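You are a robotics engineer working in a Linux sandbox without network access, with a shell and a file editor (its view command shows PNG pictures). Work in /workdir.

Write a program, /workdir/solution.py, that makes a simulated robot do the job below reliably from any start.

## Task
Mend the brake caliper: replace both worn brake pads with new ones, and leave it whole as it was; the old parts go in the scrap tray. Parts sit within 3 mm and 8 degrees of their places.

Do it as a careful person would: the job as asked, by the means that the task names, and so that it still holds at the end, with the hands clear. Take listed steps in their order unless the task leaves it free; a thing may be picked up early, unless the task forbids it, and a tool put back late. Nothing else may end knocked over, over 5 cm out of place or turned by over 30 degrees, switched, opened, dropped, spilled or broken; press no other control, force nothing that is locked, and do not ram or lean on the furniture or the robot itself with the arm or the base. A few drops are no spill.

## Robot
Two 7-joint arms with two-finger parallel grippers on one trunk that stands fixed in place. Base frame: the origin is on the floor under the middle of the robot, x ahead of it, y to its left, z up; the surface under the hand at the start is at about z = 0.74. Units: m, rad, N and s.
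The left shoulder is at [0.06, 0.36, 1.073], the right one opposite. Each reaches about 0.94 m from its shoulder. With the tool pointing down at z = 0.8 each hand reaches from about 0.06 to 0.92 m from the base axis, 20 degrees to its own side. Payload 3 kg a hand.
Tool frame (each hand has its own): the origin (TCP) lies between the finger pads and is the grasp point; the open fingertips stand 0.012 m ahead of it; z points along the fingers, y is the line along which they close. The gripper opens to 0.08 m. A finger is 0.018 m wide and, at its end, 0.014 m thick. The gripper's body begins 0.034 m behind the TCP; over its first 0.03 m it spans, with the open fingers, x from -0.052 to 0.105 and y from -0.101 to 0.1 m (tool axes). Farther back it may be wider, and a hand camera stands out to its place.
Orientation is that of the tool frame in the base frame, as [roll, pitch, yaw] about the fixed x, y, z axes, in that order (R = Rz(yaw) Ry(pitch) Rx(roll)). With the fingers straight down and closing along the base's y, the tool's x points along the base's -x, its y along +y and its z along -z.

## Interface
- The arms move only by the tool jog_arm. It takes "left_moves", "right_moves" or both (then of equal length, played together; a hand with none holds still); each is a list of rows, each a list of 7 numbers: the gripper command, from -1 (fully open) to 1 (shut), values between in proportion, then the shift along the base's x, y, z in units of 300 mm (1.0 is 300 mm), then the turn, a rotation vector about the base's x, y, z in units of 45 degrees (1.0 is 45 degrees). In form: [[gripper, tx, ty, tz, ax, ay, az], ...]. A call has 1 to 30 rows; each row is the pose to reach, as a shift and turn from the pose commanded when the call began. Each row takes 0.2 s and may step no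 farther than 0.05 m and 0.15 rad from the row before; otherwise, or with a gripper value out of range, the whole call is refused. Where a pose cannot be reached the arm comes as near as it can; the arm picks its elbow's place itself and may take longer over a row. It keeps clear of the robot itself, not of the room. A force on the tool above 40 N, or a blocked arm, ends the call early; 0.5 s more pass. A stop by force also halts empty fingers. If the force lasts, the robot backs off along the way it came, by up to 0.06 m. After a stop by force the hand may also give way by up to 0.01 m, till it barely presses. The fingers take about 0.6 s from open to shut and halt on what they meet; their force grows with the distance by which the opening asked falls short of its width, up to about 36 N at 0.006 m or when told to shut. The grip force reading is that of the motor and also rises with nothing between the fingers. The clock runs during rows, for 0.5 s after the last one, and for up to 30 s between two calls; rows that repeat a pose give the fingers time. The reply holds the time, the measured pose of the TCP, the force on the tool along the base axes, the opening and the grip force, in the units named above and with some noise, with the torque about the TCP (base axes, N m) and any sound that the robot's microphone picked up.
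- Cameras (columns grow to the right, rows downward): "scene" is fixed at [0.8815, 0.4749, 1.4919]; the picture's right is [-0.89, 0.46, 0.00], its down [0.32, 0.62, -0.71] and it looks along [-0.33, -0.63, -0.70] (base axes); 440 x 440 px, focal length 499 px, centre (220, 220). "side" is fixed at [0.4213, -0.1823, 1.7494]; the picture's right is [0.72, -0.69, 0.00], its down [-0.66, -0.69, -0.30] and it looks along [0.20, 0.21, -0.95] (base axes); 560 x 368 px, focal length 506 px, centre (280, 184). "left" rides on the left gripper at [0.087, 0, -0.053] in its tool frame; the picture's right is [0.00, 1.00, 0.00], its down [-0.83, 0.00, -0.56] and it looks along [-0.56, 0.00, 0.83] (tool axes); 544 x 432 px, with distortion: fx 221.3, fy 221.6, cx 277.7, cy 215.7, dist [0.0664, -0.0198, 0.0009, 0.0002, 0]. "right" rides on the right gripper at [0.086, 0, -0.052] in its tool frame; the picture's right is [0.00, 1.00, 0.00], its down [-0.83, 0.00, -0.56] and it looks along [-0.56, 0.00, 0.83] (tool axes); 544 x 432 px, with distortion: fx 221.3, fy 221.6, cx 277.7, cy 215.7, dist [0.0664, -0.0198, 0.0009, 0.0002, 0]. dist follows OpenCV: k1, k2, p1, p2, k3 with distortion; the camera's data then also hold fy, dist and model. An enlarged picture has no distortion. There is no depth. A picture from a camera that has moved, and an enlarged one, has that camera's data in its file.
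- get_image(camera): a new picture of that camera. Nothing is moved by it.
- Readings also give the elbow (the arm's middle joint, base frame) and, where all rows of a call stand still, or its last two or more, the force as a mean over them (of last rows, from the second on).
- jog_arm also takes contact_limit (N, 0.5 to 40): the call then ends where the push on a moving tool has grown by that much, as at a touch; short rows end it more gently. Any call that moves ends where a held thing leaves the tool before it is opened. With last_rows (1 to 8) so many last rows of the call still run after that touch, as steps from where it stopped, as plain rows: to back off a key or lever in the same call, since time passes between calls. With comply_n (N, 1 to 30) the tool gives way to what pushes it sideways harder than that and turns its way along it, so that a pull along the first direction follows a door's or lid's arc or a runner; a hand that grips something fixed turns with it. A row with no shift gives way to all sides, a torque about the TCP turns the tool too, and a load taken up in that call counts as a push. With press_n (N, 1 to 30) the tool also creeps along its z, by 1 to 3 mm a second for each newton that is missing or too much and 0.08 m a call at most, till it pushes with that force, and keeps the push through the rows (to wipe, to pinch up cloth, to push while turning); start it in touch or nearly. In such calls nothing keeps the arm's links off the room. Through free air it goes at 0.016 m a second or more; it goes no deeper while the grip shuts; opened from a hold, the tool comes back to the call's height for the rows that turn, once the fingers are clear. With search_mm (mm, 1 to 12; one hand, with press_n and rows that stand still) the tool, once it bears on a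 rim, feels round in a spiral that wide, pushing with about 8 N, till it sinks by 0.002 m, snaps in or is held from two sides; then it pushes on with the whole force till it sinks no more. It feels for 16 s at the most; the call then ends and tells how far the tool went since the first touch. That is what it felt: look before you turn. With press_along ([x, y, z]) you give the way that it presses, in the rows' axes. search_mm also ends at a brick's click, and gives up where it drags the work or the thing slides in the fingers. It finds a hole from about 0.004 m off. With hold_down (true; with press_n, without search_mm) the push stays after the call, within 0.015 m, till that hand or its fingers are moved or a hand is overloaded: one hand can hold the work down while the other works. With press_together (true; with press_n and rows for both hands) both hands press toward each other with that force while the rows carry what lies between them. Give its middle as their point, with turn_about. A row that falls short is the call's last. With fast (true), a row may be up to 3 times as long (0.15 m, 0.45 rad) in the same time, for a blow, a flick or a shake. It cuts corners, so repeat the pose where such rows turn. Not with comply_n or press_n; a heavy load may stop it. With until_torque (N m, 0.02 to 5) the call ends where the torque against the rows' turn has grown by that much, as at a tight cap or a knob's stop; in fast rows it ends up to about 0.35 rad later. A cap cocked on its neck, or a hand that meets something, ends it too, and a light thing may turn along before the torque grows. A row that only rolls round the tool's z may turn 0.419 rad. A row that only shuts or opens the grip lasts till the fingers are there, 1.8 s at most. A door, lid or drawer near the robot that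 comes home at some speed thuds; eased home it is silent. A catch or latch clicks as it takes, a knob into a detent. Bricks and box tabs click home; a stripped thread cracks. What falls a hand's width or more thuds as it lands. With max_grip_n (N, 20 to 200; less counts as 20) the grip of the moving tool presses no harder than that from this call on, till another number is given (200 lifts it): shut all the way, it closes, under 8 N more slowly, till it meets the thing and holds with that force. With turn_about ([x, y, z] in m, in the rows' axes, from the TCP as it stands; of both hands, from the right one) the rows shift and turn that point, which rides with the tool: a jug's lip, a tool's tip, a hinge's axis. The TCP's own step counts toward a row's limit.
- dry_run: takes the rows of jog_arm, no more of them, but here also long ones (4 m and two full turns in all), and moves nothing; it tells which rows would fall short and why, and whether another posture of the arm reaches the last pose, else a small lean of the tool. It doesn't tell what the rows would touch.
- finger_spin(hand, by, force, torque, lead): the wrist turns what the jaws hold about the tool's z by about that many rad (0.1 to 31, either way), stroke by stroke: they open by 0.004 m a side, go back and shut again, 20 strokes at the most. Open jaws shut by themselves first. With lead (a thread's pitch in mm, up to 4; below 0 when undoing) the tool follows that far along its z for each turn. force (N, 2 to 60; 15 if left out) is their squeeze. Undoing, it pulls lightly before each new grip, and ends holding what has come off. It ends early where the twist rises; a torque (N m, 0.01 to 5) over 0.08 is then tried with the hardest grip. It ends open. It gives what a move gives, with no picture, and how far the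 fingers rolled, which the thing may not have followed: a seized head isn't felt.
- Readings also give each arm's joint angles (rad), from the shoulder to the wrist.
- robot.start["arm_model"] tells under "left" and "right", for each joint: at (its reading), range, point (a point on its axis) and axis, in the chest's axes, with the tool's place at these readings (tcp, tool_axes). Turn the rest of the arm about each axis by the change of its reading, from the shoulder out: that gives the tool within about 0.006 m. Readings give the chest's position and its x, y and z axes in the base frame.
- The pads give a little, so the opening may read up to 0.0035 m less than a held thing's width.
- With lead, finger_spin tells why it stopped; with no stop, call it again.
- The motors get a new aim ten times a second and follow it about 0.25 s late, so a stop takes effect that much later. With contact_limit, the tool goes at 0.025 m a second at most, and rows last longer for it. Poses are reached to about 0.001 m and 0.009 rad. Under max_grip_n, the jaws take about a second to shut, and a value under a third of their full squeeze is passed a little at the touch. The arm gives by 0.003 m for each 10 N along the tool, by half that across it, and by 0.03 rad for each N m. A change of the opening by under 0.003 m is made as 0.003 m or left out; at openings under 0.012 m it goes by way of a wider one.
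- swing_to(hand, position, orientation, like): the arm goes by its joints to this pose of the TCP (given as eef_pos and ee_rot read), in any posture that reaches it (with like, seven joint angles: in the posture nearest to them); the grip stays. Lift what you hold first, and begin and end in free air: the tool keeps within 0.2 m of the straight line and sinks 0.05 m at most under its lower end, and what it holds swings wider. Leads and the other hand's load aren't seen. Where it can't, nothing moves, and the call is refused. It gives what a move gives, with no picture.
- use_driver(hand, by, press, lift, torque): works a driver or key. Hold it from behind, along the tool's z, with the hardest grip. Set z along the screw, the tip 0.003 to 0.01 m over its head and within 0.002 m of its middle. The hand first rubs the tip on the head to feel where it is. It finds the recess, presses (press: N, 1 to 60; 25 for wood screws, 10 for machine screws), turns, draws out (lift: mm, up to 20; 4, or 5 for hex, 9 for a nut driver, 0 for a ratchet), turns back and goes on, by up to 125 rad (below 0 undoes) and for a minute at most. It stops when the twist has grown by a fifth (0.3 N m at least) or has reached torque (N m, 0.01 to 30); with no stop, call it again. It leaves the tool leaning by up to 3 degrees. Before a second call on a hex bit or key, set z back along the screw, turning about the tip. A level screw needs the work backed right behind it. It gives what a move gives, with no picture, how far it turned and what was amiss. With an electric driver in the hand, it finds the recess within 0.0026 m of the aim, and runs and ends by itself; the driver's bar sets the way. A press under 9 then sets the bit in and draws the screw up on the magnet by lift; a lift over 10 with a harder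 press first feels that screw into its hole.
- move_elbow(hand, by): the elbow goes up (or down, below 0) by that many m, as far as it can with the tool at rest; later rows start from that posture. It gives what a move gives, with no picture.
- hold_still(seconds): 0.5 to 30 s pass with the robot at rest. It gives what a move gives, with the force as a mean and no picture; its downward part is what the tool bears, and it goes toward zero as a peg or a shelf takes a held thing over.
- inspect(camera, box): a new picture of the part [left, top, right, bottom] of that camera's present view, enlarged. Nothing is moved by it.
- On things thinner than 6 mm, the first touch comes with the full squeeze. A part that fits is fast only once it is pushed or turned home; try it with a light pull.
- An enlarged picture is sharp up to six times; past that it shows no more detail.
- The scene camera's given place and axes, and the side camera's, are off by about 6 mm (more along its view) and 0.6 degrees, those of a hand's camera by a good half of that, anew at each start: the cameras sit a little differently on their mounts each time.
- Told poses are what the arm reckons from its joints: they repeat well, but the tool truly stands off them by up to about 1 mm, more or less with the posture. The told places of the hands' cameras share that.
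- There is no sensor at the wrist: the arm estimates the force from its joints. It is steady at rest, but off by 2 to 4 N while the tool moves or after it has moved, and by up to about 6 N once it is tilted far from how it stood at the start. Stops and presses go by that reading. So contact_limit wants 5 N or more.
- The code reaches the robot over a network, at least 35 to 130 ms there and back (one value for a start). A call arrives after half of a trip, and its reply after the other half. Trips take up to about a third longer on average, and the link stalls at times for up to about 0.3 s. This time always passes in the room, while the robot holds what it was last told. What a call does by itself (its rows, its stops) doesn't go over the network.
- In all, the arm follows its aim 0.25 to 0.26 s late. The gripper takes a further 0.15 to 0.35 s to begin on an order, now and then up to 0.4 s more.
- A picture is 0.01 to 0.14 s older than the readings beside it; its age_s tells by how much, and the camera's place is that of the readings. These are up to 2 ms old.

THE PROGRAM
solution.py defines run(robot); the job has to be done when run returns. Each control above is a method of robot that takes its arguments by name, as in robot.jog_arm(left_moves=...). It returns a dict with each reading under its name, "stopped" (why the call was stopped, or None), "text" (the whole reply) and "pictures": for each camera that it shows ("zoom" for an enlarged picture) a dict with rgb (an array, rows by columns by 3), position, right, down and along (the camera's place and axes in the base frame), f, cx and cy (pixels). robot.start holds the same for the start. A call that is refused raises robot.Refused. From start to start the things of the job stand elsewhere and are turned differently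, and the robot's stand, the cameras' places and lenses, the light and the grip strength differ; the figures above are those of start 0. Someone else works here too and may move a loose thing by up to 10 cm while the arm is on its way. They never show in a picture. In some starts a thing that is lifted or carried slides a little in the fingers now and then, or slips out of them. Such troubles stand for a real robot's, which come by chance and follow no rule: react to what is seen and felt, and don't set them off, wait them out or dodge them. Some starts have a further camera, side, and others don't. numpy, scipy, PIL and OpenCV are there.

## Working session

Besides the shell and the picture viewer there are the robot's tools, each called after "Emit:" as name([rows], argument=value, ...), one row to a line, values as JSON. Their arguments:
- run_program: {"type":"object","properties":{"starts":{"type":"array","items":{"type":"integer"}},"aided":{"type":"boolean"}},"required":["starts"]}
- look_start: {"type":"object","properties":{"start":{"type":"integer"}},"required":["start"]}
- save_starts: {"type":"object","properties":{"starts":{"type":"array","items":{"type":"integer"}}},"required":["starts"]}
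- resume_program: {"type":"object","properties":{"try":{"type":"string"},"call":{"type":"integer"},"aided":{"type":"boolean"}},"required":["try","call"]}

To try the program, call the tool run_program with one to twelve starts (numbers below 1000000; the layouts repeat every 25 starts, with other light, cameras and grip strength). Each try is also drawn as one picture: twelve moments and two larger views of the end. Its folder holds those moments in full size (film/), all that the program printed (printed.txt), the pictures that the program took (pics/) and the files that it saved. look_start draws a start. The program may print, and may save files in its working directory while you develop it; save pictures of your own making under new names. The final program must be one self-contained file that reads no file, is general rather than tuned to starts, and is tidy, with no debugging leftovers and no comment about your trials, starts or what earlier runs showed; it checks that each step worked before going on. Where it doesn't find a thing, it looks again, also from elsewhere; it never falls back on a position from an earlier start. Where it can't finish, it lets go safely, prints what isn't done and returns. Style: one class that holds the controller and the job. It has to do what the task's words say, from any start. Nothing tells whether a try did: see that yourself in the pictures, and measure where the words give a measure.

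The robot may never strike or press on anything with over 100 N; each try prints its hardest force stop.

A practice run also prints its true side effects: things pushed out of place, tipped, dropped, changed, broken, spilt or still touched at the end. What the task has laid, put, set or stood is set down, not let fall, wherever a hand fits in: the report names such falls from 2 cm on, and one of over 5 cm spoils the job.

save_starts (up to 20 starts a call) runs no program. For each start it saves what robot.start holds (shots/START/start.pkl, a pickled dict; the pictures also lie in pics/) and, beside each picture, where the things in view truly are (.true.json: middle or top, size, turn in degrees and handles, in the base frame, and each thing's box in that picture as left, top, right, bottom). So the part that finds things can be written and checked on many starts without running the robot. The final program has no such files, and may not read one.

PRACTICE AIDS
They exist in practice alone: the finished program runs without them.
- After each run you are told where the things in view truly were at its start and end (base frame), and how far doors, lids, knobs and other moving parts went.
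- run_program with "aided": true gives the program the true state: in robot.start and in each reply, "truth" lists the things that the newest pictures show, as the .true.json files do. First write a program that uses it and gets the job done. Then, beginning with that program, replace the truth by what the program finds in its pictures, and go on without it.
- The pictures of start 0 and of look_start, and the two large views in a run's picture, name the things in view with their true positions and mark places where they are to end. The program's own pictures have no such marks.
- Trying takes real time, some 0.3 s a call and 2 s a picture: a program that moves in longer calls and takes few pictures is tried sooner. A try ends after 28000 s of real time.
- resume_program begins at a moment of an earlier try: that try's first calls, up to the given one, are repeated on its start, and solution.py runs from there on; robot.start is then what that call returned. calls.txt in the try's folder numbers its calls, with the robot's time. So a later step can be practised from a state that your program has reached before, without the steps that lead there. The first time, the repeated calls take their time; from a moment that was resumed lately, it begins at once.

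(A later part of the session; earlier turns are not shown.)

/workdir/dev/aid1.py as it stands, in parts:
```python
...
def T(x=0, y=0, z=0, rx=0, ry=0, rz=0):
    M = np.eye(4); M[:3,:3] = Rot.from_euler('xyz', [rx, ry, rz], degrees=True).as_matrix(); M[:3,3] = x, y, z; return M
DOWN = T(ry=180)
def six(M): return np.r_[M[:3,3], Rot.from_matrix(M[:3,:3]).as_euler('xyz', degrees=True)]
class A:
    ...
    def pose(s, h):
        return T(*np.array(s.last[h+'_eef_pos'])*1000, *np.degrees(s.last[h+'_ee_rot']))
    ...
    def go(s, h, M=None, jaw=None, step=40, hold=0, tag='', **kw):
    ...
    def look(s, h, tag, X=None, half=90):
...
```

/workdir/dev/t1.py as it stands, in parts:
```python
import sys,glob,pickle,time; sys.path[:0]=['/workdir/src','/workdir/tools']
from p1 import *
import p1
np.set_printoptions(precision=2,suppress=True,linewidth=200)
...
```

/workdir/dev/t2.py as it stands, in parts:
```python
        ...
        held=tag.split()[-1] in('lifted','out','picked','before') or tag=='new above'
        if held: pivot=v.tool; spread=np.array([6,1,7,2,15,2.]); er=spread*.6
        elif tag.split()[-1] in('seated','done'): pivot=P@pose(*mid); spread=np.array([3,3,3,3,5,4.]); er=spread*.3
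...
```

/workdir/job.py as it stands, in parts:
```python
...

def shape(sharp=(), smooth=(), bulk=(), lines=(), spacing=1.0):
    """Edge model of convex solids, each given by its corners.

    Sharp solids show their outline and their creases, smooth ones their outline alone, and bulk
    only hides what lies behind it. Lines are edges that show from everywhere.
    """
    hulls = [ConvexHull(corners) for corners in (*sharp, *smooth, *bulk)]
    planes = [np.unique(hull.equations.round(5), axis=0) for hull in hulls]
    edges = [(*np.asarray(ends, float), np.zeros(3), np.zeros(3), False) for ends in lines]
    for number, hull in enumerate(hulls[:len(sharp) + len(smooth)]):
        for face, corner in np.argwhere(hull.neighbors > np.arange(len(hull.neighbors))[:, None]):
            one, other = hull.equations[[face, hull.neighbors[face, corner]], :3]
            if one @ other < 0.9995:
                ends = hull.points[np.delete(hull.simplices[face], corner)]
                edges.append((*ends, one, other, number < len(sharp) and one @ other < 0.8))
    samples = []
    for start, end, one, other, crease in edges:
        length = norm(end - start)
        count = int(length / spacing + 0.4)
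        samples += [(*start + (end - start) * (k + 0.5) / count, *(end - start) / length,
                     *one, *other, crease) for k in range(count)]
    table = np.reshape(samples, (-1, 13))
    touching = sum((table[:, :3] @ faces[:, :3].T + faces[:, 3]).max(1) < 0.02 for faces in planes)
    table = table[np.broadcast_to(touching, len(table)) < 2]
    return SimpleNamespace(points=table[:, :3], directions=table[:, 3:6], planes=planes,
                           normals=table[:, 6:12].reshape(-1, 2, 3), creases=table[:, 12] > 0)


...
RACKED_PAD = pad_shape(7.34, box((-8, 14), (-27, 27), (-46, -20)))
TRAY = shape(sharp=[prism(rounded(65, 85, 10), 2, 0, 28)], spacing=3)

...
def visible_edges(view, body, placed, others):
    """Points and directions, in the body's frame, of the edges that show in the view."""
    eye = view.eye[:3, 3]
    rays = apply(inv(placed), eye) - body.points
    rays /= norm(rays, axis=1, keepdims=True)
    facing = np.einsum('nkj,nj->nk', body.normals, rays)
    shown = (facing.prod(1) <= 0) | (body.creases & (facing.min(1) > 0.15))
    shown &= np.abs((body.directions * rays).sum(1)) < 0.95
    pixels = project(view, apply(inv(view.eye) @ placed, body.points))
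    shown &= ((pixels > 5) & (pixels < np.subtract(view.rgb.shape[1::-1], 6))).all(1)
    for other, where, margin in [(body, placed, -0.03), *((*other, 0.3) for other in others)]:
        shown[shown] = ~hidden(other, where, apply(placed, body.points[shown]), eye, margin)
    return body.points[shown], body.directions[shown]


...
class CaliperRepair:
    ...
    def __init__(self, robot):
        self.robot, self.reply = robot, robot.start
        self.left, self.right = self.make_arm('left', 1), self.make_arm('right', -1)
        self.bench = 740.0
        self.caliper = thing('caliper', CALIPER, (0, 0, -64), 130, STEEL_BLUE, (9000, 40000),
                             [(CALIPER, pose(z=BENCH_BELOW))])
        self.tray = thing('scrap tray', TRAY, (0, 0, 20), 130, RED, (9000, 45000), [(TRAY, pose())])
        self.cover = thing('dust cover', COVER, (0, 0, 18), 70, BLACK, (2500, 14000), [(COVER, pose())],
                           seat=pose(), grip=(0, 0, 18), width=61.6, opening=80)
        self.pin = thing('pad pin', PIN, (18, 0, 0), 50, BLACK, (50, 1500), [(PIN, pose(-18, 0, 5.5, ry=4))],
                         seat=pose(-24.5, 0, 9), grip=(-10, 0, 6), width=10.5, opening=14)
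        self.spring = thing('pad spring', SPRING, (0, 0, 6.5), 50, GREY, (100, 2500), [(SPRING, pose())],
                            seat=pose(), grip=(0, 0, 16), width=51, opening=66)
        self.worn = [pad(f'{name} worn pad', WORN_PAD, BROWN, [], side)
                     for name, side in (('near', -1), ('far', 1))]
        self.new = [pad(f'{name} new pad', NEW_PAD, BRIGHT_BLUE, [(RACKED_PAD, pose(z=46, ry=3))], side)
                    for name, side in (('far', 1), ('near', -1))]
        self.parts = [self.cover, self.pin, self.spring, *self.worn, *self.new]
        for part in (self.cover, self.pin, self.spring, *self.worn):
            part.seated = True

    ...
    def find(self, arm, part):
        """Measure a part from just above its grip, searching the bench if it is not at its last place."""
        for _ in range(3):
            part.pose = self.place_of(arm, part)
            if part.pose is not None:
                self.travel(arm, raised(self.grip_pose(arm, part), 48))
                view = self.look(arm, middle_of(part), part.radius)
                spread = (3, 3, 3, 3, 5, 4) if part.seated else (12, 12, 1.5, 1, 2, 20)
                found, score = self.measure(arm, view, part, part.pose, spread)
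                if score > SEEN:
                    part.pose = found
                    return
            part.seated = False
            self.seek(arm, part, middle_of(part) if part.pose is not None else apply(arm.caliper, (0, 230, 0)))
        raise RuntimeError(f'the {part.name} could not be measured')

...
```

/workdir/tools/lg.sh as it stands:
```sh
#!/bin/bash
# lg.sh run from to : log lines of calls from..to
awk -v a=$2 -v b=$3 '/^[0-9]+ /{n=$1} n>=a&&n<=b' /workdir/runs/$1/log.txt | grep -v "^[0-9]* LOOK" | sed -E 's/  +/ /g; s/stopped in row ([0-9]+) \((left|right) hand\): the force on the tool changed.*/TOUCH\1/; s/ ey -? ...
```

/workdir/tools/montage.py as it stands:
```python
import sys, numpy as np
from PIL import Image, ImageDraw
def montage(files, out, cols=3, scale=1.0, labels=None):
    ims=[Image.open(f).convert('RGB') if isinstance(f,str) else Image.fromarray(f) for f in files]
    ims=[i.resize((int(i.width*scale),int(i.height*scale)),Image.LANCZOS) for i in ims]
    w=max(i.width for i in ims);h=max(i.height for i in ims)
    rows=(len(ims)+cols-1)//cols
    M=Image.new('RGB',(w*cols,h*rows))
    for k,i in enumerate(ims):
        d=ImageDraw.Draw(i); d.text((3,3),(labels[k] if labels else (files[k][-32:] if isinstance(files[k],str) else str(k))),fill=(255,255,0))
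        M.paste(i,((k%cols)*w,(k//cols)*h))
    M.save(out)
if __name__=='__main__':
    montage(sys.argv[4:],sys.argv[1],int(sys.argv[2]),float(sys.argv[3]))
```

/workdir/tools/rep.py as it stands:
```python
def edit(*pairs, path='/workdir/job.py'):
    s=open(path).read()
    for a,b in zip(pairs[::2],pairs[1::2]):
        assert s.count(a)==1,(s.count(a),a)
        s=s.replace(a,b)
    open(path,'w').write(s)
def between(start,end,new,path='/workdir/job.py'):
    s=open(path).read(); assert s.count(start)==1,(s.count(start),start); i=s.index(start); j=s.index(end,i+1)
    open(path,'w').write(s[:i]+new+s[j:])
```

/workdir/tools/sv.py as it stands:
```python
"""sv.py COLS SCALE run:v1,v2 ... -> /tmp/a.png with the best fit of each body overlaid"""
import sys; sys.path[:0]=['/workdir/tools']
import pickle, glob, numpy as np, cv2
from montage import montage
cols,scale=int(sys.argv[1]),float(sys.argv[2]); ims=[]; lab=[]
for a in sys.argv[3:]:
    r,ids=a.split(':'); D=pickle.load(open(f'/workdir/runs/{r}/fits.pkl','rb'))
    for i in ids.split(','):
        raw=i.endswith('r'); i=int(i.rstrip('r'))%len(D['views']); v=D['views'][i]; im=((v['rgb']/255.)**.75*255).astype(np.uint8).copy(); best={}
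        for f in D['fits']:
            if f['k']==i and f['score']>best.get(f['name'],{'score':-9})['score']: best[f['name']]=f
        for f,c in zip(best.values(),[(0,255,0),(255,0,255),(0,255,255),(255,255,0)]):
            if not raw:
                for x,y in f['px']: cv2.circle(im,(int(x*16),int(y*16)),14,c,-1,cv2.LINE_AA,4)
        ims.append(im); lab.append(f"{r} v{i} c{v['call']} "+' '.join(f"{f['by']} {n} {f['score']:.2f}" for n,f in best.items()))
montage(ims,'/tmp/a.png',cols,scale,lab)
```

```bash
cd /workdir; tools/lg.sh 019_start5 232 290| grep -v approach; tools/lg.sh 019_start5 455 490| grep -v approach
```

```text
232 fit_pad/shift l t 280.5 [696.7 -9.9 825.6 0.2 -0.8 -0. ] F [-2.7 1.1 3.1] w 19.6 g 28 
233 fit_pad/leave_seated/let_go/open_to l t 282.7 [696.6 -9.9 825.6 0.2 -0.8 0.1] F [-1.8 0.6 -0.2] w 29.6 g 0 
234 fit_pad/leave_seated/let_go/shift l t 284.1 [696.3 -9.8 871.4 0.2 -0.8 0.1] F [-1.7 0.3 0. ] w 29.6 g 0 
 T new brake pad (0.699, -0.01, 0.8) -90.0 1
 fit v33 confirm NEW_PAD 0.63 [694.9 -9.9 810.7 -0.1 -0.6 -0.1] d [-0.1 -0. 0.4 -0.1 -0.6 0.1]
236 arm_for/use/stand_by/travel/shift l t 287.4 [ 695.9 -10.3 1040.1 0.2 -0.8 0.1] F [-1.3 -0.3 -0.3] w 29.6 g 0 
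237 arm_for/use/stand_by/travel l t 290.4 [ 448.7 369.9 1039.8 -0.2 -0.2 0.2] F [-0.5 -1.2 0.6] w 29.6 g 0 
238 pick/find/travel r t 293.6 [564.5 69.9 853.5 -0.3 0.2 -0.3] F [-2.4 -2.4 0.4] w 74.0 g 0 
239 pick/find/travel r t 294.9 [564.3 69.9 802.4 -0.2 0. -0.2] F [-0.1 -1.6 1.9] w 74.0 g 0 
 fit v34 find SPRING 0.73 [565.3 69.6 739.8 0. -0.3 0.1] d [ 0.2 -0. 0.1 0. -0.3 -0. ]
244 pick r t 299.3 [564.5 70.1 755.8 0.1 -0.3 0.2] F [-0.9 -0.3 0.3] w 74.0 g 0 
245 pick r t 301.0 [565. 70. 755.4 -0.1 -0.6 0.2] F [-1.8 -0.1 0.7] w 51.2 g 28 
246 pick r t 302.0 [565. 70. 755.4 -0.1 -0.6 0.2] F [-1.9 0. 0.7] w 51.2 g 27 
247 pick/shift r t 303.6 [564.7 69.2 790.8 -0.1 -0.6 0.1] F [-2. -2.6 -1. ] w 51.2 g 28 
248 fit_spring/slide_in/line_up/travel/shift r t 305.1 [565. 69.3 857.6 -0.1 -0.6 0.2] F [-2. 0.1 0.6] w 51.2 g 28 
249 fit_spring/slide_in/line_up/travel r t 306.7 [704.2 -8.7 856.6 0.1 -0.2 -0.2] F [-0.7 -0.6 1.8] w 51.2 g 27 
250 fit_spring/slide_in/line_up/travel r t 307.5 [704.4 -9.1 856.8 -0. -0.3 -0.2] F [-0.7 -0.8 1.9] w 51.2 g 28 
 T pad spring (0.704, -0.009, 0.848) -90.0 0
 fit v35 measure_grip SPRING 0.72 [704.1 -8.8 841.1 0.1 0. -0.2] d [ 0.5 0.4 0.1 0.1 0.1 -0.1]
 fit v35 line_up CALIPER 0.68 [705.1 -9.2 809.8 0. 0. 0.1] d [ 0. 0.4 0. 0. -0. -0. ]
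255 fit_spring/slide_in r t 312.6 [705.4 -9.2 825. 0. -0.3 0.3] F [-1.2 -1.8 2.3] w 51.2 g 28 
256 fit_spring/leave_seated/let_go/open_to r t 314.4 [705.6 -9.2 824.2 0. -0.3 0.3] F [-1.4 -2.1 1.2] w 66.1 g 0 
257 fit_spring/leave_seated/let_go/shift r t 315.8 [704.8 -8.6 872.4 0. -0.3 0.3] F [-0.4 -1.2 0.4] w 66.1 g 0 
 T pad spring (0.705, -0.009, 0.816) -90.0 0
 fit v36 confirm SPRING 0.70 [705.4 -9.2 809.4 0. -0. 0.3] d [ 0.4 0.4 -0.4 0. -0. 0.1]
259 pick/find/travel r t 317.8 [515.3 -1.7 853.9 -0.2 4. 1.4] F [0.2 0.3 0.4] w 22.1 g 0 
260 pick/find/travel r t 319.0 [515.5 -1.1 799.6 -0.3 4.1 1.4] F [-0.9 -2.3 -0.1] w 22.1 g 0 
 fit v37 find PIN 0.71 [525.1 -1.3 745.2 -0. 4.2 1.7] d [-0.3 0.2 -0.1 -0. 0. -0. ]
265 pick r t 323.3 [515.1 -1.9 753.3 0.2 4.2 1.5] F [-0.8 -1. 0.9] w 22.1 g 0 
266 pick r t 324.3 [515.2 -1.8 753.4 0.2 4.2 1.5] F [-0.5 -0.5 0.9] w 10.9 g 28 
267 pick r t 325.3 [515.2 -1.8 753.4 0.2 4.2 1.5] F [-0.5 -0.8 1.1] w 10.9 g 28 
268 pick/shift r t 326.8 [515.4 -2.2 789.4 0.2 4.2 1.5] F [-1.5 -0.2 0.2] w 10.9 g 28 
269 fit_pin/slide_in/line_up/travel/shift r t 328.0 [514.8 -2.1 825.8 0.2 4.3 1.5] F [-0.9 -0.4 0.1] w 10.9 g 28 
270 fit_pin/slide_in/line_up/travel r t 329.2 [600.1 -9.7 825.8 0.2 0.1 -0.2] F [-1.8 0. -0.5] w 10.9 g 28 
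 T pad pin (0.629, -0.01, 0.819) -90.0 90
 fit v38 measure_grip PIN 0.69 [611.4 -9.7 817.8 -0.1 -0.4 -0.5] d [-0.4 -0.1 0.4 0.1 -0.5 0.4]
 fit v38 line_up CALIPER 0.79 [704.6 -9.4 809.7 0. 0. 0.1] d [-0.5 0.3 -0.1 0. -0. -0. ]
275 fit_pin/slide_in r t 335.4 [649.2 -9.4 825.9 0.3 0.5 0.1] F [-1.3 -1.7 -1.6] w 10.9 g 28 TOUCH14
276 fit_pin/slide_in r t 337.0 [615.9 -9.4 827.7 0.3 0.5 0.7] F [-1.5 -2.2 -0.4] w 10.9 g 27 
277 fit_pin/slide_in/line_up/travel r t 337.8 [596.7 -9.8 827. 0.3 0.5 0.7] F [-2.8 -2.1 -0.6] w 10.9 g 28 
 T pad pin (0.625, -0.01, 0.82) -90.0 89
 fit v39 measure_grip PIN 0.68 [607.7 -9.8 819.1 -0.1 0.2 0.2] d [-0.2 -0.1 0.3 0.1 0.1 0.2]
 fit v39 line_up CALIPER 0.79 [704.2 -9.5 809.8 0. 0. 0.1] d [-0.8 0.2 0. 0. 0. -0. ]
282 fit_pin/slide_in r t 344.0 [649.3 -9.8 827.2 0.7 0.3 0.6] F [-0.3 0.3 -1. ] w 10.9 g 28 TOUCH15
283 fit_pin/slide_in r t 345.6 [614.6 -9.6 828.4 0.6 0.2 -0. ] F [-0.6 -2.4 -0.4] w 10.9 g 28 
284 fit_pin/slide_in/line_up/travel r t 346.4 [592.9 -9.9 827.6 0.1 0.5 0.4] F [-0.2 -1.8 -0.7] w 10.9 g 27 
 T pad pin (0.622, -0.009, 0.819) -90.0 88
 fit v40 measure_grip PIN 0.70 [604. -9.2 819.6 -0.3 2.4 0.4] d [-0.5 0. -0.1 0. 2.2 -0.4]
 fit v40 line_up CALIPER 0.76 [704.1 -8.6 810.3 0. 0. 0.1] d [-1. 1.1 0.5 0. -0. 0. ]
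289 fit_pin/slide_in r t 352.7 [647.3 -9.1 825.9 0.4 -1.8 -0.2] F [0.9 0.5 0.8] w 10.7 g 28 TOUCH14
290 fit_pin/slide_in r t 354.3 [613.7 -7.9 826.1 0.8 -2.1 0.3] F [-0.5 -3.2 1.1] w 10.7 g 28 
455 fit_pin/slide_in/line_up/travel r t 555.8 [595.2 -10.9 829.7 1.1 -13.6 0.3] F [-1. -2.6 -0.3] w 10.5 g 28 
 fit v63 measure_grip PIN 0.61 [611.8 -10.4 819.1 0.2 -6.4 0.3] d [-0.3 0.1 1.8 -0.1 -6. -0.3]
 fit v63 line_up CALIPER 0.76 [704.9 -9.4 809.5 0. 0. 0.1] d [-0.1 0.2 -0.3 -0. -0. -0. ]
460 fit_pin/slide_in r t 560.2 [620.2 -9.5 829.9 0.7 -7.2 -0.1] F [-1.8 -4. 0.8] w 10.5 g 28 TOUCH6
461 fit_pin/slide_in r t 562.0 [611.5 -10.5 831.2 0.6 -6.5 0.4] F [-1. -4. 1.2] w 10.5 g 28 
462 fit_pin/slide_in/line_up/travel r t 562.8 [591.7 -10.7 831.1 1. -6.8 0.3] F [-0.7 -3.7 1.2] w 10.5 g 28 
 T pad pin (0.621, -0.01, 0.819) -92.0 83
 fit v64 measure_grip PIN 0.58 [605.4 -10.1 819.7 0.2 6.5 0.4] d [ 0.1 -0.1 -1.8 0.1 6.1 0. ]
 fit v64 line_up CALIPER 0.79 [704.4 -9.3 810.2 0. 0. 0.1] d [-0.6 0.3 0.4 0. 0. -0. ]
467 fit_pin/slide_in r t 569.1 [647.1 -9.7 829.5 0.8 -13.1 -0.1] F [ 0.1 -1.9 1.1] w 10.5 g 28 TOUCH15
468 fit_pin/slide_in r t 570.8 [610.4 -9.7 830.8 1.3 -13.4 -0.2] F [-0.2 -2.2 0. ] w 10.5 g 28 
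469 fit_pin/slide_in/line_up/travel r t 571.6 [589.1 -11. 830.9 1.3 -13.4 0.2] F [ 0.7 -1.9 0.3] w 10.5 g 28 
 T pad pin (0.62, -0.011, 0.82) -90.0 87
 fit v65 measure_grip PIN 0.32 [605.2 -10.2 820.8 0.3 -6.7 0.3] d [ 0.5 -0.1 1.5 0.1 -6.6 -0.1]
 fit v65 measure_grip PIN 0.54 [602.6 -10.1 816.3 0.3 22.9 1. ] d [-3.6 -0.1 0.1 0.2 23. -0.1]
 fit v65 line_up CALIPER 0.75 [704.9 -8.8 809.8 0. 0. 0.1] d [-0.1 0.9 0. -0. 0. 0. ]
474 fit_pin/slide_in r t 580.3 [662.4 -8.9 827.2 1.4 -35.9 -0.9] F [-9. -5. 2.8] w 10.5 g 28 
475 fit_pin/snap_home/shift r t 581.9 [666.6 -9.4 826.1 1.6 -35.8 -0.9] F [-2.3 -2.5 0.5] w 10.7 g 28 stopped in row 4 (right hand): the force on the tool passed its limi
476 fit_pin/snap_home r t 582.7 [664.2 -8.8 825.9 1.6 -35.8 -0.9] F [-1.2 -2.3 0.2] w 10.7 g 28 
477 fit_pin/leave_seated/let_go/open_to r t 584.1 [664.1 -8.8 825.8 1.6 -35.8 -0.9] F [-0.9 -1.7 0.2] w 13.8 g 0 
478 fit_pin/leave_seated/let_go/shift r t 585.6 [664.2 -8.9 874.2 1.6 -35.8 -0.9] F [-2.7 -2.1 -1.3] w 13.8 g 0 
 T pad pin (0.685, -0.01, 0.833) -83.0 125
 fit v66 confirm PIN 0.45 [680.7 -9.7 820.1 -0. 1. 0. ] d [ 0.2 -0. 1. -0. 1. -0.1]
480 pick/find/travel r t 588.0 [ 545.8 -118.7 853.9 0.2 0.3 0.3] F [-0.2 -1.3 0.8] w 80.1 g 0 
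481 pick/find/travel r t 589.2 [ 546.7 -119. 805.9 0.1 0.4 0.3] F [-1.5 0.2 0.7] w 80.1 g 0 
 fit v67 find COVER 0.77 [ 545.4 -120.4 739.8 0. 0.4 0.1] d [-0.5 -0.3 -0.1 0. 0. -0. ]
486 pick r t 593.7 [ 545.9 -120.3 758. 0.2 0.4 0.2] F [-2.1 -1.7 1. ] w 80.1 g 0 
487 pick r t 595.4 [ 545.8 -120.4 757.8 0.2 0.4 0.2] F [-1.9 -1.7 1.2] w 61.5 g 28 
488 pick r t 596.4 [ 545.8 -120.4 757.8 0.2 0.4 0.2] F [-2.2 -1.5 1. ] w 61.5 g 28 
489 pick/shift r t 598.0 [ 545.9 -121. 792.5 0.2 0.4 0.2] F [-1.3 -2.2 0.3] w 61.5 g 27 
490 fit_cover/slide_in/line_up/travel/shift r t 599.6 [ 545.6 -120.5 860.2 0.1 0.5 0.2] F [ 0.2 -0.9 -0.8] w 61.5 g 28 
```

```bash
cd /workdir; grep -n "^27[0-6]\b" runs/019_start5/calls.txt | cut -c1-150; cat > solution.py <<'E'
import sys; sys.path[:0]=['/workdir/dev']
from aid1 import *
def run(robot):
    a=A(robot); h='right'; a.jaw[h]=0
    a.go(h,T(x=14)@a.aim[h],step=3)
    for i in range(20):
        a.go(h,T(x=2)@a.aim[h]); q=a.last
        print(six(a.pose(h)@DOWN)[[0,1,2,4]].round(1),q[h+'_contact_force'],'snap' in q['text'])
        if i in(4,8): a.look(h,'x',[705,-10,819],60)
        if 'snap' in q['text'] or q['stopped']: break
    pickle.dump(a.data,open('data.pkl','wb'))
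E
```

```text
270:270 329.2 s jog_arm
271:271 329.3 s inspect
272:272 330.4 s jog_arm
273:273 331.2 s jog_arm
274:274 331.9 s jog_arm
275:275 335.4 s jog_arm
276:276 337.0 s jog_arm
```

Emit:
resume_program(try="runs/019_start5", call=274, aided=true)

```text
start 5: the program ran to its end; ended at 350 s after 25 calls; force stops 0; side effects: pad pin is still touched; picture: runs/020_start5/film.png
truly, at the start (base frame, m): new brake pad middle [0.679, 0.259, 0.776], turned -90.0 degrees; new brake pad middle [0.679, 0.191, 0.776], turned -90.0 degrees; dust cover middle [0.705, -0.01, 0.828], turned -90.0 degrees; scrap tray top [0.695, -0.275, 0.744], turned -90.0 degrees; scrap tray middle [0.695, -0.275, 0.754], turned -90.0 degrees
truly, at the end (base frame, m): new brake pad middle [0.699, -0.01, 0.8], turned -90.0 degrees; new brake pad middle [0.712, -0.01, 0.8], turned 90.0 degrees; pad spring middle [0.705, -0.009, 0.816], turned -90.0 degrees; pad pin middle [0.695, -0.01, 0.819], turned -90.0 degrees; dust cover middle [0.546, -0.12, 0.758], turned -90.0 degrees; worn brake pad middle [0.688, -0.31, 0.746], turned -90.0 degrees; worn brake pad middle [0.69, -0.24, 0.746], turned 90.0 degrees; scrap tray top [0.695, -0.275, 0.744], turned -90.0 degrees; leaflet middle [0.936, -0.051, 0.873], turned -95.0 degrees; scrap tray middle [0.695, -0.275, 0.754], turned -90.0 degrees
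[631.2  -9.7 826.2   0.4] [-0.2, -1.5, -0.5] False
[633.8  -9.1 826.7   0.4] [-0.8, -3.7, -0.3] False
[635.3  -9.1 826.4   0.4] [-1.2, -2.4, -1.1] False
[636.8  -9.  826.3   0.4] [-2.1, -2.6, -0.7] False
[639.2  -9.5 826.8   0.4] [-2.5, -3.0, -0.4] False
[640.7  -9.2 826.7   0.4] [-4.5, -3.8, -0.1] False
[641.9  -9.4 826.8   0.5] [-6.5, -4.5, 0.8] False
[644.9  -9.1 826.8   0.4] [-4.1, -4.7, 0.6] False
[646.3  -9.4 826.7   0.4] [-4.5, -3.8, 0.6] False
[647.8  -9.2 826.8   0.4] [-6.8, -3.8, 0.3] False
[648.8  -9.  826.1   0.6] [-10.2, -4.6, 1.3] False
[649.2  -8.9 826.2   0.7] [-11.5, -4.6, 1.3] False
[652.1  -8.8 825.8   0.8] [-10.9, -4.5, 0.1] False
[654.4  -8.9 825.8   0.7] [-10.8, -3.9, -0.4] False
[656.2  -9.  825.8   0.7] [-10.4, -4.3, -0.4] False
[658.4  -9.  825.9   0.7] [-10.0, -3.9, -0.7] False
[660.   -9.  825.8   0.7] [-9.6, -4.2, 0.3] False
[662.3  -9.1 825.9   0.7] [-10.4, -4.6, 0.1] False
[664.2  -9.1 826.1   0.7] [-9.7, -4.9, -0.7] False
[666.5  -9.3 826.    0.7] [-10.3, -6.1, 0.2] False
```

```bash
cd /workdir; python3 tools/sv.py 4 0.8 019_start5:7,38,40,62,63,64,65,66; grep -c . runs/019_start5/log.txt; grep "measure_grip PIN\|T pad pin" runs/019_start5/log.txt | sed -E 's/  +/ /g' | cut -c1-90 | sed -n 8,60p | awk '{printf "%s | ", $0; if (NR%2==0) print ""}' | cut -c1-170
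```

```text
676
 fit v39 measure_grip PIN 0.68 [607.7 -9.8 819.1 -0.1 0.2 0.2] d [-0.2 -0.1 0.3 0.1 0.1 0. |  T pad pin (0.622, -0.009, 0.819) -90.0 88 | 
 fit v40 measure_grip PIN 0.70 [604. -9.2 819.6 -0.3 2.4 0.4] d [-0.5 0. -0.1 0. 2.2 -0.4] |  T pad pin (0.619, -0.01, 0.821) -90.0 91 | 
 fit v41 measure_grip PIN 0.65 [601.6 -9.5 819.7 0.1 -1.1 -0.5] d [-0.2 0. 0.4 0. -0.8 0.8 |  T pad pin (0.616, -0.009, 0.819) -90.0 89 | 
 fit v42 measure_grip PIN 0.64 [598.8 -8.9 819. 0.1 0.6 0.5] d [-0.2 0. 0.2 0. 0.5 -0.1] | PRINT pad pin: the pad pin does not go in | 
 T pad pin (0.627, -0.01, 0.82) -89.0 90 |  fit v43 measure_grip PIN 0.70 [609.9 -9.9 819.3 0.1 -0.3 1.1] d [ 0. -0.1 0.1 0.1 -0.3 -1 | 
 T pad pin (0.624, -0.011, 0.82) -91.0 89 |  fit v44 measure_grip PIN 0.66 [607.3 -10.3 819.4 -0.1 0.9 -0.4] d [-0.1 0. 0.3 0. 0.6 0.5 | 
 T pad pin (0.622, -0.01, 0.819) -90.0 88 |  fit v45 measure_grip PIN 0.64 [604.6 -9.7 818.9 0.2 1.4 0.1] d [-0.2 0. 0.3 0. 1.3 -0. ] | 
 T pad pin (0.618, -0.011, 0.82) -90.0 90 |  fit v46 measure_grip PIN 0.65 [601.2 -10.7 819.3 -0.3 0.3 0.4] d [ 0.3 -0. -0. 0.1 0.2 -0 | 
 T pad pin (0.616, -0.01, 0.82) -91.0 90 |  fit v47 measure_grip PIN 0.64 [598.5 -9.5 819.4 0. 0.2 -0.8] d [-0.1 0.1 0.2 0. 0.3 0.8] | 
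PRINT pad pin: the pad pin does not go in |  T pad pin (0.626, -0.01, 0.82) -89.0 89 | 
 fit v48 measure_grip PIN 0.66 [608.9 -9.7 819.3 0.1 0.3 0.9] d [-0.3 -0. 0.2 -0.1 0.6 -1. |  T pad pin (0.625, -0.011, 0.82) -90.0 89 | 
 fit v49 measure_grip PIN 0.67 [607.6 -10.4 819.6 -0. 0.9 0.5] d [-0.2 -0.1 0. 0.1 0.7 -0. |  T pad pin (0.621, -0.011, 0.82) -91.0 88 | 
 fit v50 measure_grip PIN 0.65 [604.6 -10.4 819.9 -0.2 1.8 -0.6] d [-0.4 0. 0.1 0.1 1.7 0. |  T pad pin (0.618, -0.011, 0.82) -90.0 91 | 
 fit v51 measure_grip PIN 0.68 [601.1 -10.4 819.4 -0.1 -1.2 -0.2] d [ 0.3 0.1 0.1 0. -0.9  |  T pad pin (0.615, -0.009, 0.82) -91.0 89 | 
 fit v52 measure_grip PIN 0.68 [598.1 -8.9 819.3 -0.2 1.2 -0.4] d [-0.5 0. 0. 0.1 1.2 0.7] | PRINT pad pin: the pad pin does not go in | 
 T pad pin (0.627, -0.009, 0.819) -89.0 90 |  fit v53 measure_grip PIN 0.68 [609.7 -9.5 819. 0.1 0.3 1.2] d [ 0.3 -0. -0.1 -0.1 0.6 -1. | 
 T pad pin (0.624, -0.01, 0.82) -90.0 89 |  fit v54 measure_grip PIN 0.68 [606.7 -10.3 820. -0.1 0.7 0.1] d [ 0.1 -0. -0.1 0. 0.5 -0. | 
 T pad pin (0.621, -0.01, 0.819) -91.0 87 |  fit v55 measure_grip PIN 0.61 [604.2 -9.6 819.1 0. 2.4 -0.6] d [-0.9 0. 0.3 0.1 2.5 0.7] | 
 T pad pin (0.619, -0.01, 0.821) -89.0 91 |  fit v56 measure_grip PIN 0.69 [601.7 -9.9 820. -0.1 -1.2 0.8] d [-0.1 0. 0.3 -0. -1. -0.3 | 
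 T pad pin (0.615, -0.01, 0.819) -91.0 89 |  fit v57 measure_grip PIN 0.62 [598.6 -9.4 819.1 -0. 0.9 -0.6] d [-0.2 0.1 -0. 0.1 0.5 0.8 | 
PRINT pad pin: the pad pin does not go in |  T pad pin (0.627, -0.01, 0.82) -90.0 88 | 
 fit v58 measure_grip PIN 0.66 [609.7 -9.4 819.6 0.2 1.4 0.1] d [-0.1 0. -0.1 -0. 1.6 -0.3 |  T pad pin (0.623, -0.011, 0.819) -90.0 89 | 
 fit v59 measure_grip PIN 0.63 [606.6 -10.4 819. 0.1 1.2 0.5] d [-0.1 -0. -0. -0.1 1. -0.3 |  T pad pin (0.622, -0.011, 0.819) -90.0 87 | 
 fit v60 measure_grip PIN 0.64 [604.8 -10.4 819.2 0. 2.7 0.8] d [-0.3 -0.1 -0.2 0. 2.7 -0. |  fit v61 measure_grip PIN 0.60 [604. -10.2 819.7 -0. -7.3 -0. ] d [-0.7 0. 2.
 T pad pin (0.614, -0.011, 0.819) -92.0 84 |  fit v62 measure_grip PIN 0.55 [597.9 -10.3 819.8 0.4 5.3 0.1] d [ 0.1 0.1 -1.6 0. 5. 0.5] | 
PRINT pad pin: the pad pin does not go in |  fit v63 measure_grip PIN 0.61 [611.8 -10.4 819.1 0.2 -6.4 0.3] d [-0.3 0.1 1.8 -0.1 -6. - | 
 T pad pin (0.621, -0.01, 0.819) -92.0 83 | 
```

View /tmp/a.png

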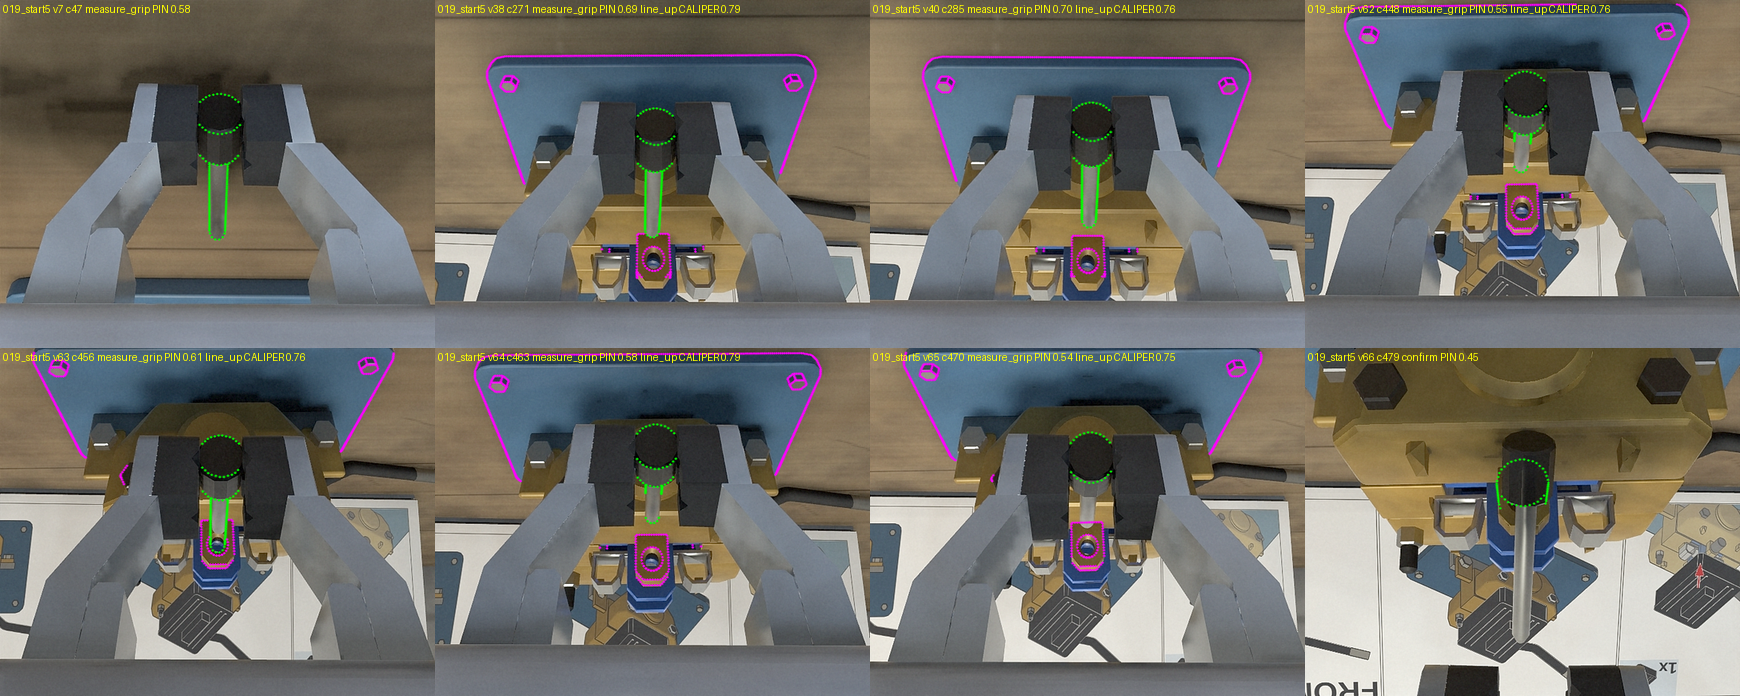

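```bash
cd /workdir; cat > /tmp/e.py <<'E'
import sys; sys.path[:0]=['/workdir/tools']
from rep import *
edit("lines=(), spacing=1.0):","lines=()):","count = int(length / spacing + 0.4)","count = int(3 * np.sqrt(length))",", spacing=3)",")",
"    shown &= np.abs((body.directions * rays).sum(1)) < 0.95\n","    shown &= np.abs((body.directions * rays).sum(1)) < 0.995\n",
"seat=pose(), grip=(0, 0, 16), width=51,","seat=pose(), grip=(0, 0, 17), width=51.2,",
"spread = (3, 3, 3, 3, 5, 4) if part.seated","spread = (3, 3, 0.8, 2, 4, 4) if part.seated")
E
python3 /tmp/e.py; sed -i 's/from p1 import \*/from job import */; s/^import p1//; s#/workdir/src#/workdir#' dev/t1.py; cd dev; python3 t1.py | awk '{$1=$1};1' | cut -d']' -f2- | tr '\n' ';' | cut -c1-1500; echo; sed -i 's/if held: pivot=v.tool; spread=np.array(\[6,1,7,2,15,2.\]); er=spread\*.6/if held:\n            pivot=v.tool; spread=np.array([6,1,7,2,15,2.]); er=spread*.6\n            if k=="pin": P=pose(*np.array(t["centre"])*1000,rz=heading(v.tool))@pose(ry=90-t["tilt"])@pose(-18.5)/' t2.py; python3 t2.py | grep -v " K \|lifted\|waiting" | sed -E 's/  +/ /g'
```

```text
 [ 0.06 0.17 -0.15 0.03] 0.6099534639515753 1.7; [-0.47 1. 0.54 0.08] 0.6135693592256891 1.6; [-0.16 0.52 -0.62 -0.04] 0.5988202969956047 1.6; [-0.2 0.17 -0.58 0.12] 0.6311622579944899 1.5; [-0.24 0.49 -0.44 -0.04] 0.6069433871912635 1.6; [-0.18 0.23 0.03 0.07] 0.6278325975905275 1.6; [-0.1 0.46 -0.2 -0. ] 0.6148372918424994 1.7; [-0.35 0.38 -0.13 -0.03] 0.6004558282722448 1.6; [0.09 0.05 0.45 0.01] 0.590964345138112 1.7; [ 0.86 -0.21 -0.11 -0.12] 0.5955573963030153 1.6; [-0.18 -0.43 -0.28 -0.17] 0.6176961133179201 1.6; [-0.41 0.29 -0.31 0.01] 0.6057317878435828 1.5; [-0.09 0.36 -0.09 -0.04] 0.6300666409123983 1.7; [ 0.29 -0.04 -0.24 0.09] 0.6166721048867114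 1.5; [-0.1 0.3 -0. 0.12] 0.6160239717816856 1.6; [ 0.29 0.44 -0.16 -0.15] 0.5907488489587892 1.5; [-0.32 0.25 -0.21 0.11] 0.6230783013262077 1.7; [-0.72 0.29 -0.86 0.11] 0.6282482879811467 1.6; [-0.06 -0.33 0.06 -0.06] 0.6167655321095545 1.8; [-0.06 -0.21 -0.39 -0.01] 0.5909132273503843 1.7; [-0.07 -0.27 0.03 -0.21] 0.618901214544295 1.8; [0.17 0.05 0.3 0.08] 0.5976945534416241 1.6; [ 0.08 0.01 0.25 -0.01] 0.5924382972490728 1.8; [-0.18 0.3 -0.07 0.12] 0.6056023762587603 1.7;

cover seated 8 mean [-0.03 0.26 0. 0. 0.17 0.04] max [0.85 0.73 0.74 0.02 0.06 0.15] score 0.76 0.80 0.83 t 0.2
cover parked absent 8 mean [0. 0. 0. 0. 0. 0.] max [0. 0. 0. 0. 0. 0.] score 0.08 0.22 0.28 t 0.0
cover parked 8 mean [-0.01 0.15 -0.09 0. 0. 0.02] max [1.2 1.26 0.47 0. 0. 0.17] score 0.69 0.72 0.75 t 0.3
pin seated 8 mean [-0.24 0.18 -0.36 -0. 0.47 0.07] max [1.03 0.96 0.47 0.01 0.24 0.23] score 0.71 0.76 0.79 t 0.2
pin out 8 mean [ 0.42 0.16 -0.28 -0.01 -0.02 0.36] max [1.83 1.1 1.03 0.12 0.36 0.6 ] score 0.66 0.72 0.77 t 0.2
pin parked absent 8 mean [0. 0. 0. 0. 0. 0.] max [0. 0. 0. 0. 0. 0.] score -0.00 0.04 0.10 t 0.0
pin parked 8 mean [ 0.11 0. -0.12 0. 0. 0.32] max [1.49 1.35 0.12 0. 0. 5.18] score 0.63 0.67 0.70 t 0.2
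spring seated 8 mean [ 0.3 0.19 -0. -0.07 -0.07 0. ] max [0.84 0.53 0.69 0.17 0.43 0.2 ] score 0.62 0.65 0.68 t 0.2
spring parked absent 8 mean [0. 0. 0. 0. 0. 0.] max [0. 0. 0. 0. 0. 0.] score 0.10 0.19 0.30 t 0.0
spring parked 8 mean [ 0.38 0.15 0. 0. 0. -0. ] max [0.79 1.15 0.6 0. 0. 0.19] score 0.52 0.60 0.65 t 0.2
old seated 16 mean [-0.05 0.21 0.4 0.06 -0.64 0.03] max [1.01 0.93 0.94 0.47 0.87 0.57] score 0.41 0.49 0.56 t 0.2
old seated rel 16 mean [-0.04 0.01 0.6 0.06 -0.64 -0. ] max [0.32 0.16 0.57 0.47 0.87 0.57] score 0.00 0.00 0.00 t 0.0
rack 16 mean [ 0.38 0.15 0.15 -0. -0.41 -0.07] max [0.42 0.49 0.26 0. 0.32 0.58] score 0.58 0.63 0.71 t 0.2
rack above 16 mean [ 0.25 -0.12 0.07 -0. -0.2 0.08] max [1.7 1.83 0.37 0. 0.42 0.64] score 0.58 0.65 0.74 t 0.2
new above 16 mean [-0.21 0.08 -0.12 0.14 0.25 -0.07] max [0.56 0.77 1.2 0.3 0.83 0.66] score 0.59 0.66 0.69 t 0.2
new above rel 16 mean [-0.19 -0.08 -0.12 0.14 0.25 -0.08] max [0.7 0.47 0.59 0.3 0.83 0.7 ] score 0.00 0.00 0.00 t 0.0
spring picked 8 mean [ 0.01 0.05 -0.42 0.02 -0.19 0.02] max [0.89 0.73 0.94 0.28 0.12 0.35] score 0.58 0.65 0.72 t 0.2
spring before 8 mean [ 0.1 0.12 -0.45 0.06 -0.22 0.08] max [1.1 0.83 0.64 0.26 0.43 0.23] score 0.61 0.67 0.72 t 0.2
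spring before rel 8 mean [ 0.09 -0.13 -0.29 0.06 -0.22 0.05] max [0.55 0.3 0.49 0.26 0.43 0.31] score 0.00 0.00 0.00 t 0.0
spring done 7 mean [ 0.4 -0.03 -0. -0.04 -0.19 0.04] max [0.62 0.91 0.47 0.26 0.35 0.43] score 0.64 0.67 0.73 t 0.2
pin picked 8 mean [ 0.03 0.13 -0.19 -0.04 0.14 0.07] max [1.23 0.83 0.73 0.09 0.45 0.81] score 0.61 0.64 0.67 t 0.2
pin before 8 mean [ 1.21 0.03 0.5 -0.02 -3.39 0.17] max [1. 1.32 0.8 0.07 3.24 0.64] score 0.56 0.66 0.74 t 0.2
pin before rel 8 mean [ 1.12 -0.29 0.72 -0.02 -3.39 0.15] max [1.2 0.46 0.83 0.07 3.24 0.6 ] score 0.00 0.00 0.00 t 0.0
pin done 8 mean [-0.2 0.23 -0.42 0. 0.48 -0.06] max [0.96 0.69 0.78 0.05 0.57 1.13] score 0.66 0.70 0.74 t 0.2
cover picked 8 mean [-0.17 0.01 -0.2 0.06 0.03 -0.06] max [0.92 0.73 0.52 0.14 0.16 0.33] score 0.58 0.64 0.68 t 0.2
cover before 8 mean [-0.09 -0.02 -0.47 0.06 0.21 -0.04] max [1.46 0.69 0.79 0.59 0.28 0.29] score 0.74 0.78 0.81 t 0.2
cover before rel 8 mean [-0.06 -0.28 -0.27 0.06 0.21 -0.07] max [0.56 0.3 0.58 0.59 0.28 0.3 ] score 0.00 0.00 0.00 t 0.0
cover done 8 mean [-0.13 0.2 -0.02 0.01 1.14 0.03] max [0.97 0.67 0.65 0.05 6.43 0.33] score 0.76 0.79 0.81 t 0.2
```

```bash
cd /workdir; grep -v "^[0-9]" runs/019_start5/log.txt | grep "fit v\(1[4-9]\|2[0-9]\|3[0-3]\)" | sed -E 's/  +/ /g' | cut -c1-120; python3 tools/sv.py 4 0.8 019_start5:15,16,17,18,19,20,26,27,28,29,30,33
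```

```text
 fit v14 confirm SPRING 0.71 [565. 69.6 739.7 0. -0. 0.1] d [ 0.1 -0.4 -0.1 0. -0. 0. ]
 fit v15 find WORN_PAD 0.74 [694.9 -9.4 810.4 -0. -1.2 0.2] d [-0.1 0.2 0.6 -0. -1.2 0.1]
 fit v16 scan TRAY 0.51 [ 717.4 -293.9 739.8 0. 0. -89.9] d [ 23.8 14.4 -0. 0. 0. -14.9]
 fit v16 scan TRAY 0.77 [ 697.7 -274.3 738.8 -0. 0. 0.1] d [ 0.3 0.3 -1. -0. 0. 15.1]
 fit v16 scan TRAY 0.77 [ 697.7 -274.3 738.8 0. 0. 0.1] d [ 0.4 0.2 -1. 0. 0. -14.9]
 fit v16 scan TRAY 0.51 [ 717.4 -293.9 739.8 0. -0. 90.1] d [-13.4 -24.3 -0. 0. -0. 15.1]
 fit v17 scrap TRAY 0.80 [ 695.6 -274.4 738.6 -0. 0. 0.1] d [-2.1 -0.1 -0.2 -0. 0. 0.1]
 fit v18 measure_grip WORN_PAD 0.79 [ 706.6 -274.8 877.5 -0.3 1.3 -0.2] d [-0.3 -0.2 0.7 0.4 1.4 0.3]
 fit v19 confirm WORN_PAD 0.64 [ 678.5 -309.9 745.8 -176.7 -89.7 177. ] d [-4.6 -0.5 0.2 -0. -0.3 0.2]
 fit v20 find WORN_PAD 0.61 [ 714.4 -8.6 809.2 0. 0.6 -179.9] d [ 0.3 -1. -0.6 0. 0.6 -0. ]
 fit v21 scrap TRAY 0.79 [ 695.6 -274.6 738.9 -0. 0. 0.1] d [-0.1 -0.2 0.2 0. 0. -0. ]
 fit v22 measure_grip WORN_PAD 0.63 [ 704.7 -274.8 879.9 0.1 1.5 -179.8] d [ 0.9 -0.7 -1.7 0.2 -1.2 -0. ]
 fit v23 confirm WORN_PAD 0.68 [ 680.1 -239.4 747.2 178.3 89.5 -1.7] d [ 2.7 -0.3 -0.4 0. 0.5 -0. ]
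 fit v24 calibrate fingers 0.86 [ 559.9 77.6 907.8 180. -0. -179.9] d [-4.8 -1.8 2.3 -0. 0. 0. ]
 fit v25 calibrate CALIPER 0.69 [704.9 -9.8 810.2 0. 0. -0.1] d [-0.1 -0.2 0.4 -0. 0. -0.3]
 fit v26 scan RACKED_PAD 0.70 [677. 190.8 785.6 -0. 3. -0.2] d [-4.5 -1.9 -0.8 -0. -0. -0.2]
 fit v26 scan RACKED_PAD 0.43 [676.4 190.8 786.5 0. 3. 9.5] d [ -5.4 1.1 0.2 0. -0. -20.5]
 fit v26 scan RACKED_PAD 0.42 [678.1 190.8 786.7 0. 3. 173.9] d [ 3.5 2. 0.4 0. -0. -6.1]
 fit v26 scan RACKED_PAD 0.41 [678.4 190.7 785.3 0. 3. -14. ] d [-1.6 -3.4 -1.1 0. -0. 16. ]
 fit v27 find RACKED_PAD 0.75 [678.2 190.6 785.9 -0. 2.7 -0.1] d [ 1.2 -0.2 0.3 -0. -0.3 0.1]
 fit v28 measure_grip NEW_PAD 0.66 [716.1 -11.4 869.9 0.1 0.1 179.5] d [-1.2 -0.6 0.1 0.1 -0. 0.2]
 fit v28 line_up CALIPER 0.64 [705. -9.8 809.9 0. 0. -0.2] d [ 0.1 0.1 -0.4 -0. 0. -0. ]
 fit v29 confirm NEW_PAD 0.75 [713.4 -10.1 810.7 0.1 1.1 179.5] d [ 1. 0.2 0.4 0.1 1.1 -0.3]
 fit v30 scan RACKED_PAD 0.65 [677.2 259.4 785.1 0. 3. -0.1] d [-4.6 -1.1 -1.3 0. -0. -0.1]
 fit v30 scan RACKED_PAD 0.37 [679.1 259.6 784.3 -0. 3. 14.1] d [ -2.7 0.7 -2.1 -0. -0. -15.9]
 fit v30 scan RACKED_PAD 0.37 [ 678.1 259.5 786. -0. 3. -175. ] d [ 3.6 1. -0.4 -0. -0. 5. ]
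 fit v30 scan RACKED_PAD 0.39 [675.2 258.9 788. -0. 3. -9.4] d [-4.9 -4.8 1.6 -0. -0. 20.6]
 fit v31 find RACKED_PAD 0.66 [677.2 259.1 785.8 0.2 2.7 -0. ] d [ 0.1 -0.3 0.7 0.2 -0.3 0. ]
 fit v32 measure_grip NEW_PAD 0.75 [693.9 -9.5 870.4 -0.1 0.6 -0. ] d [ 0.3 0.5 -0.2 0.1 0.6 0.2]
 fit v32 line_up CALIPER 0.68 [704.9 -9.9 810. 0. 0. -0.2] d [ 0.1 0. -0.3 -0. 0. -0. ]
 fit v33 confirm NEW_PAD 0.63 [694.9 -9.9 810.7 -0.1 -0.6 -0.1] d [-0.1 -0. 0.4 -0.1 -0.6 0.1]
```

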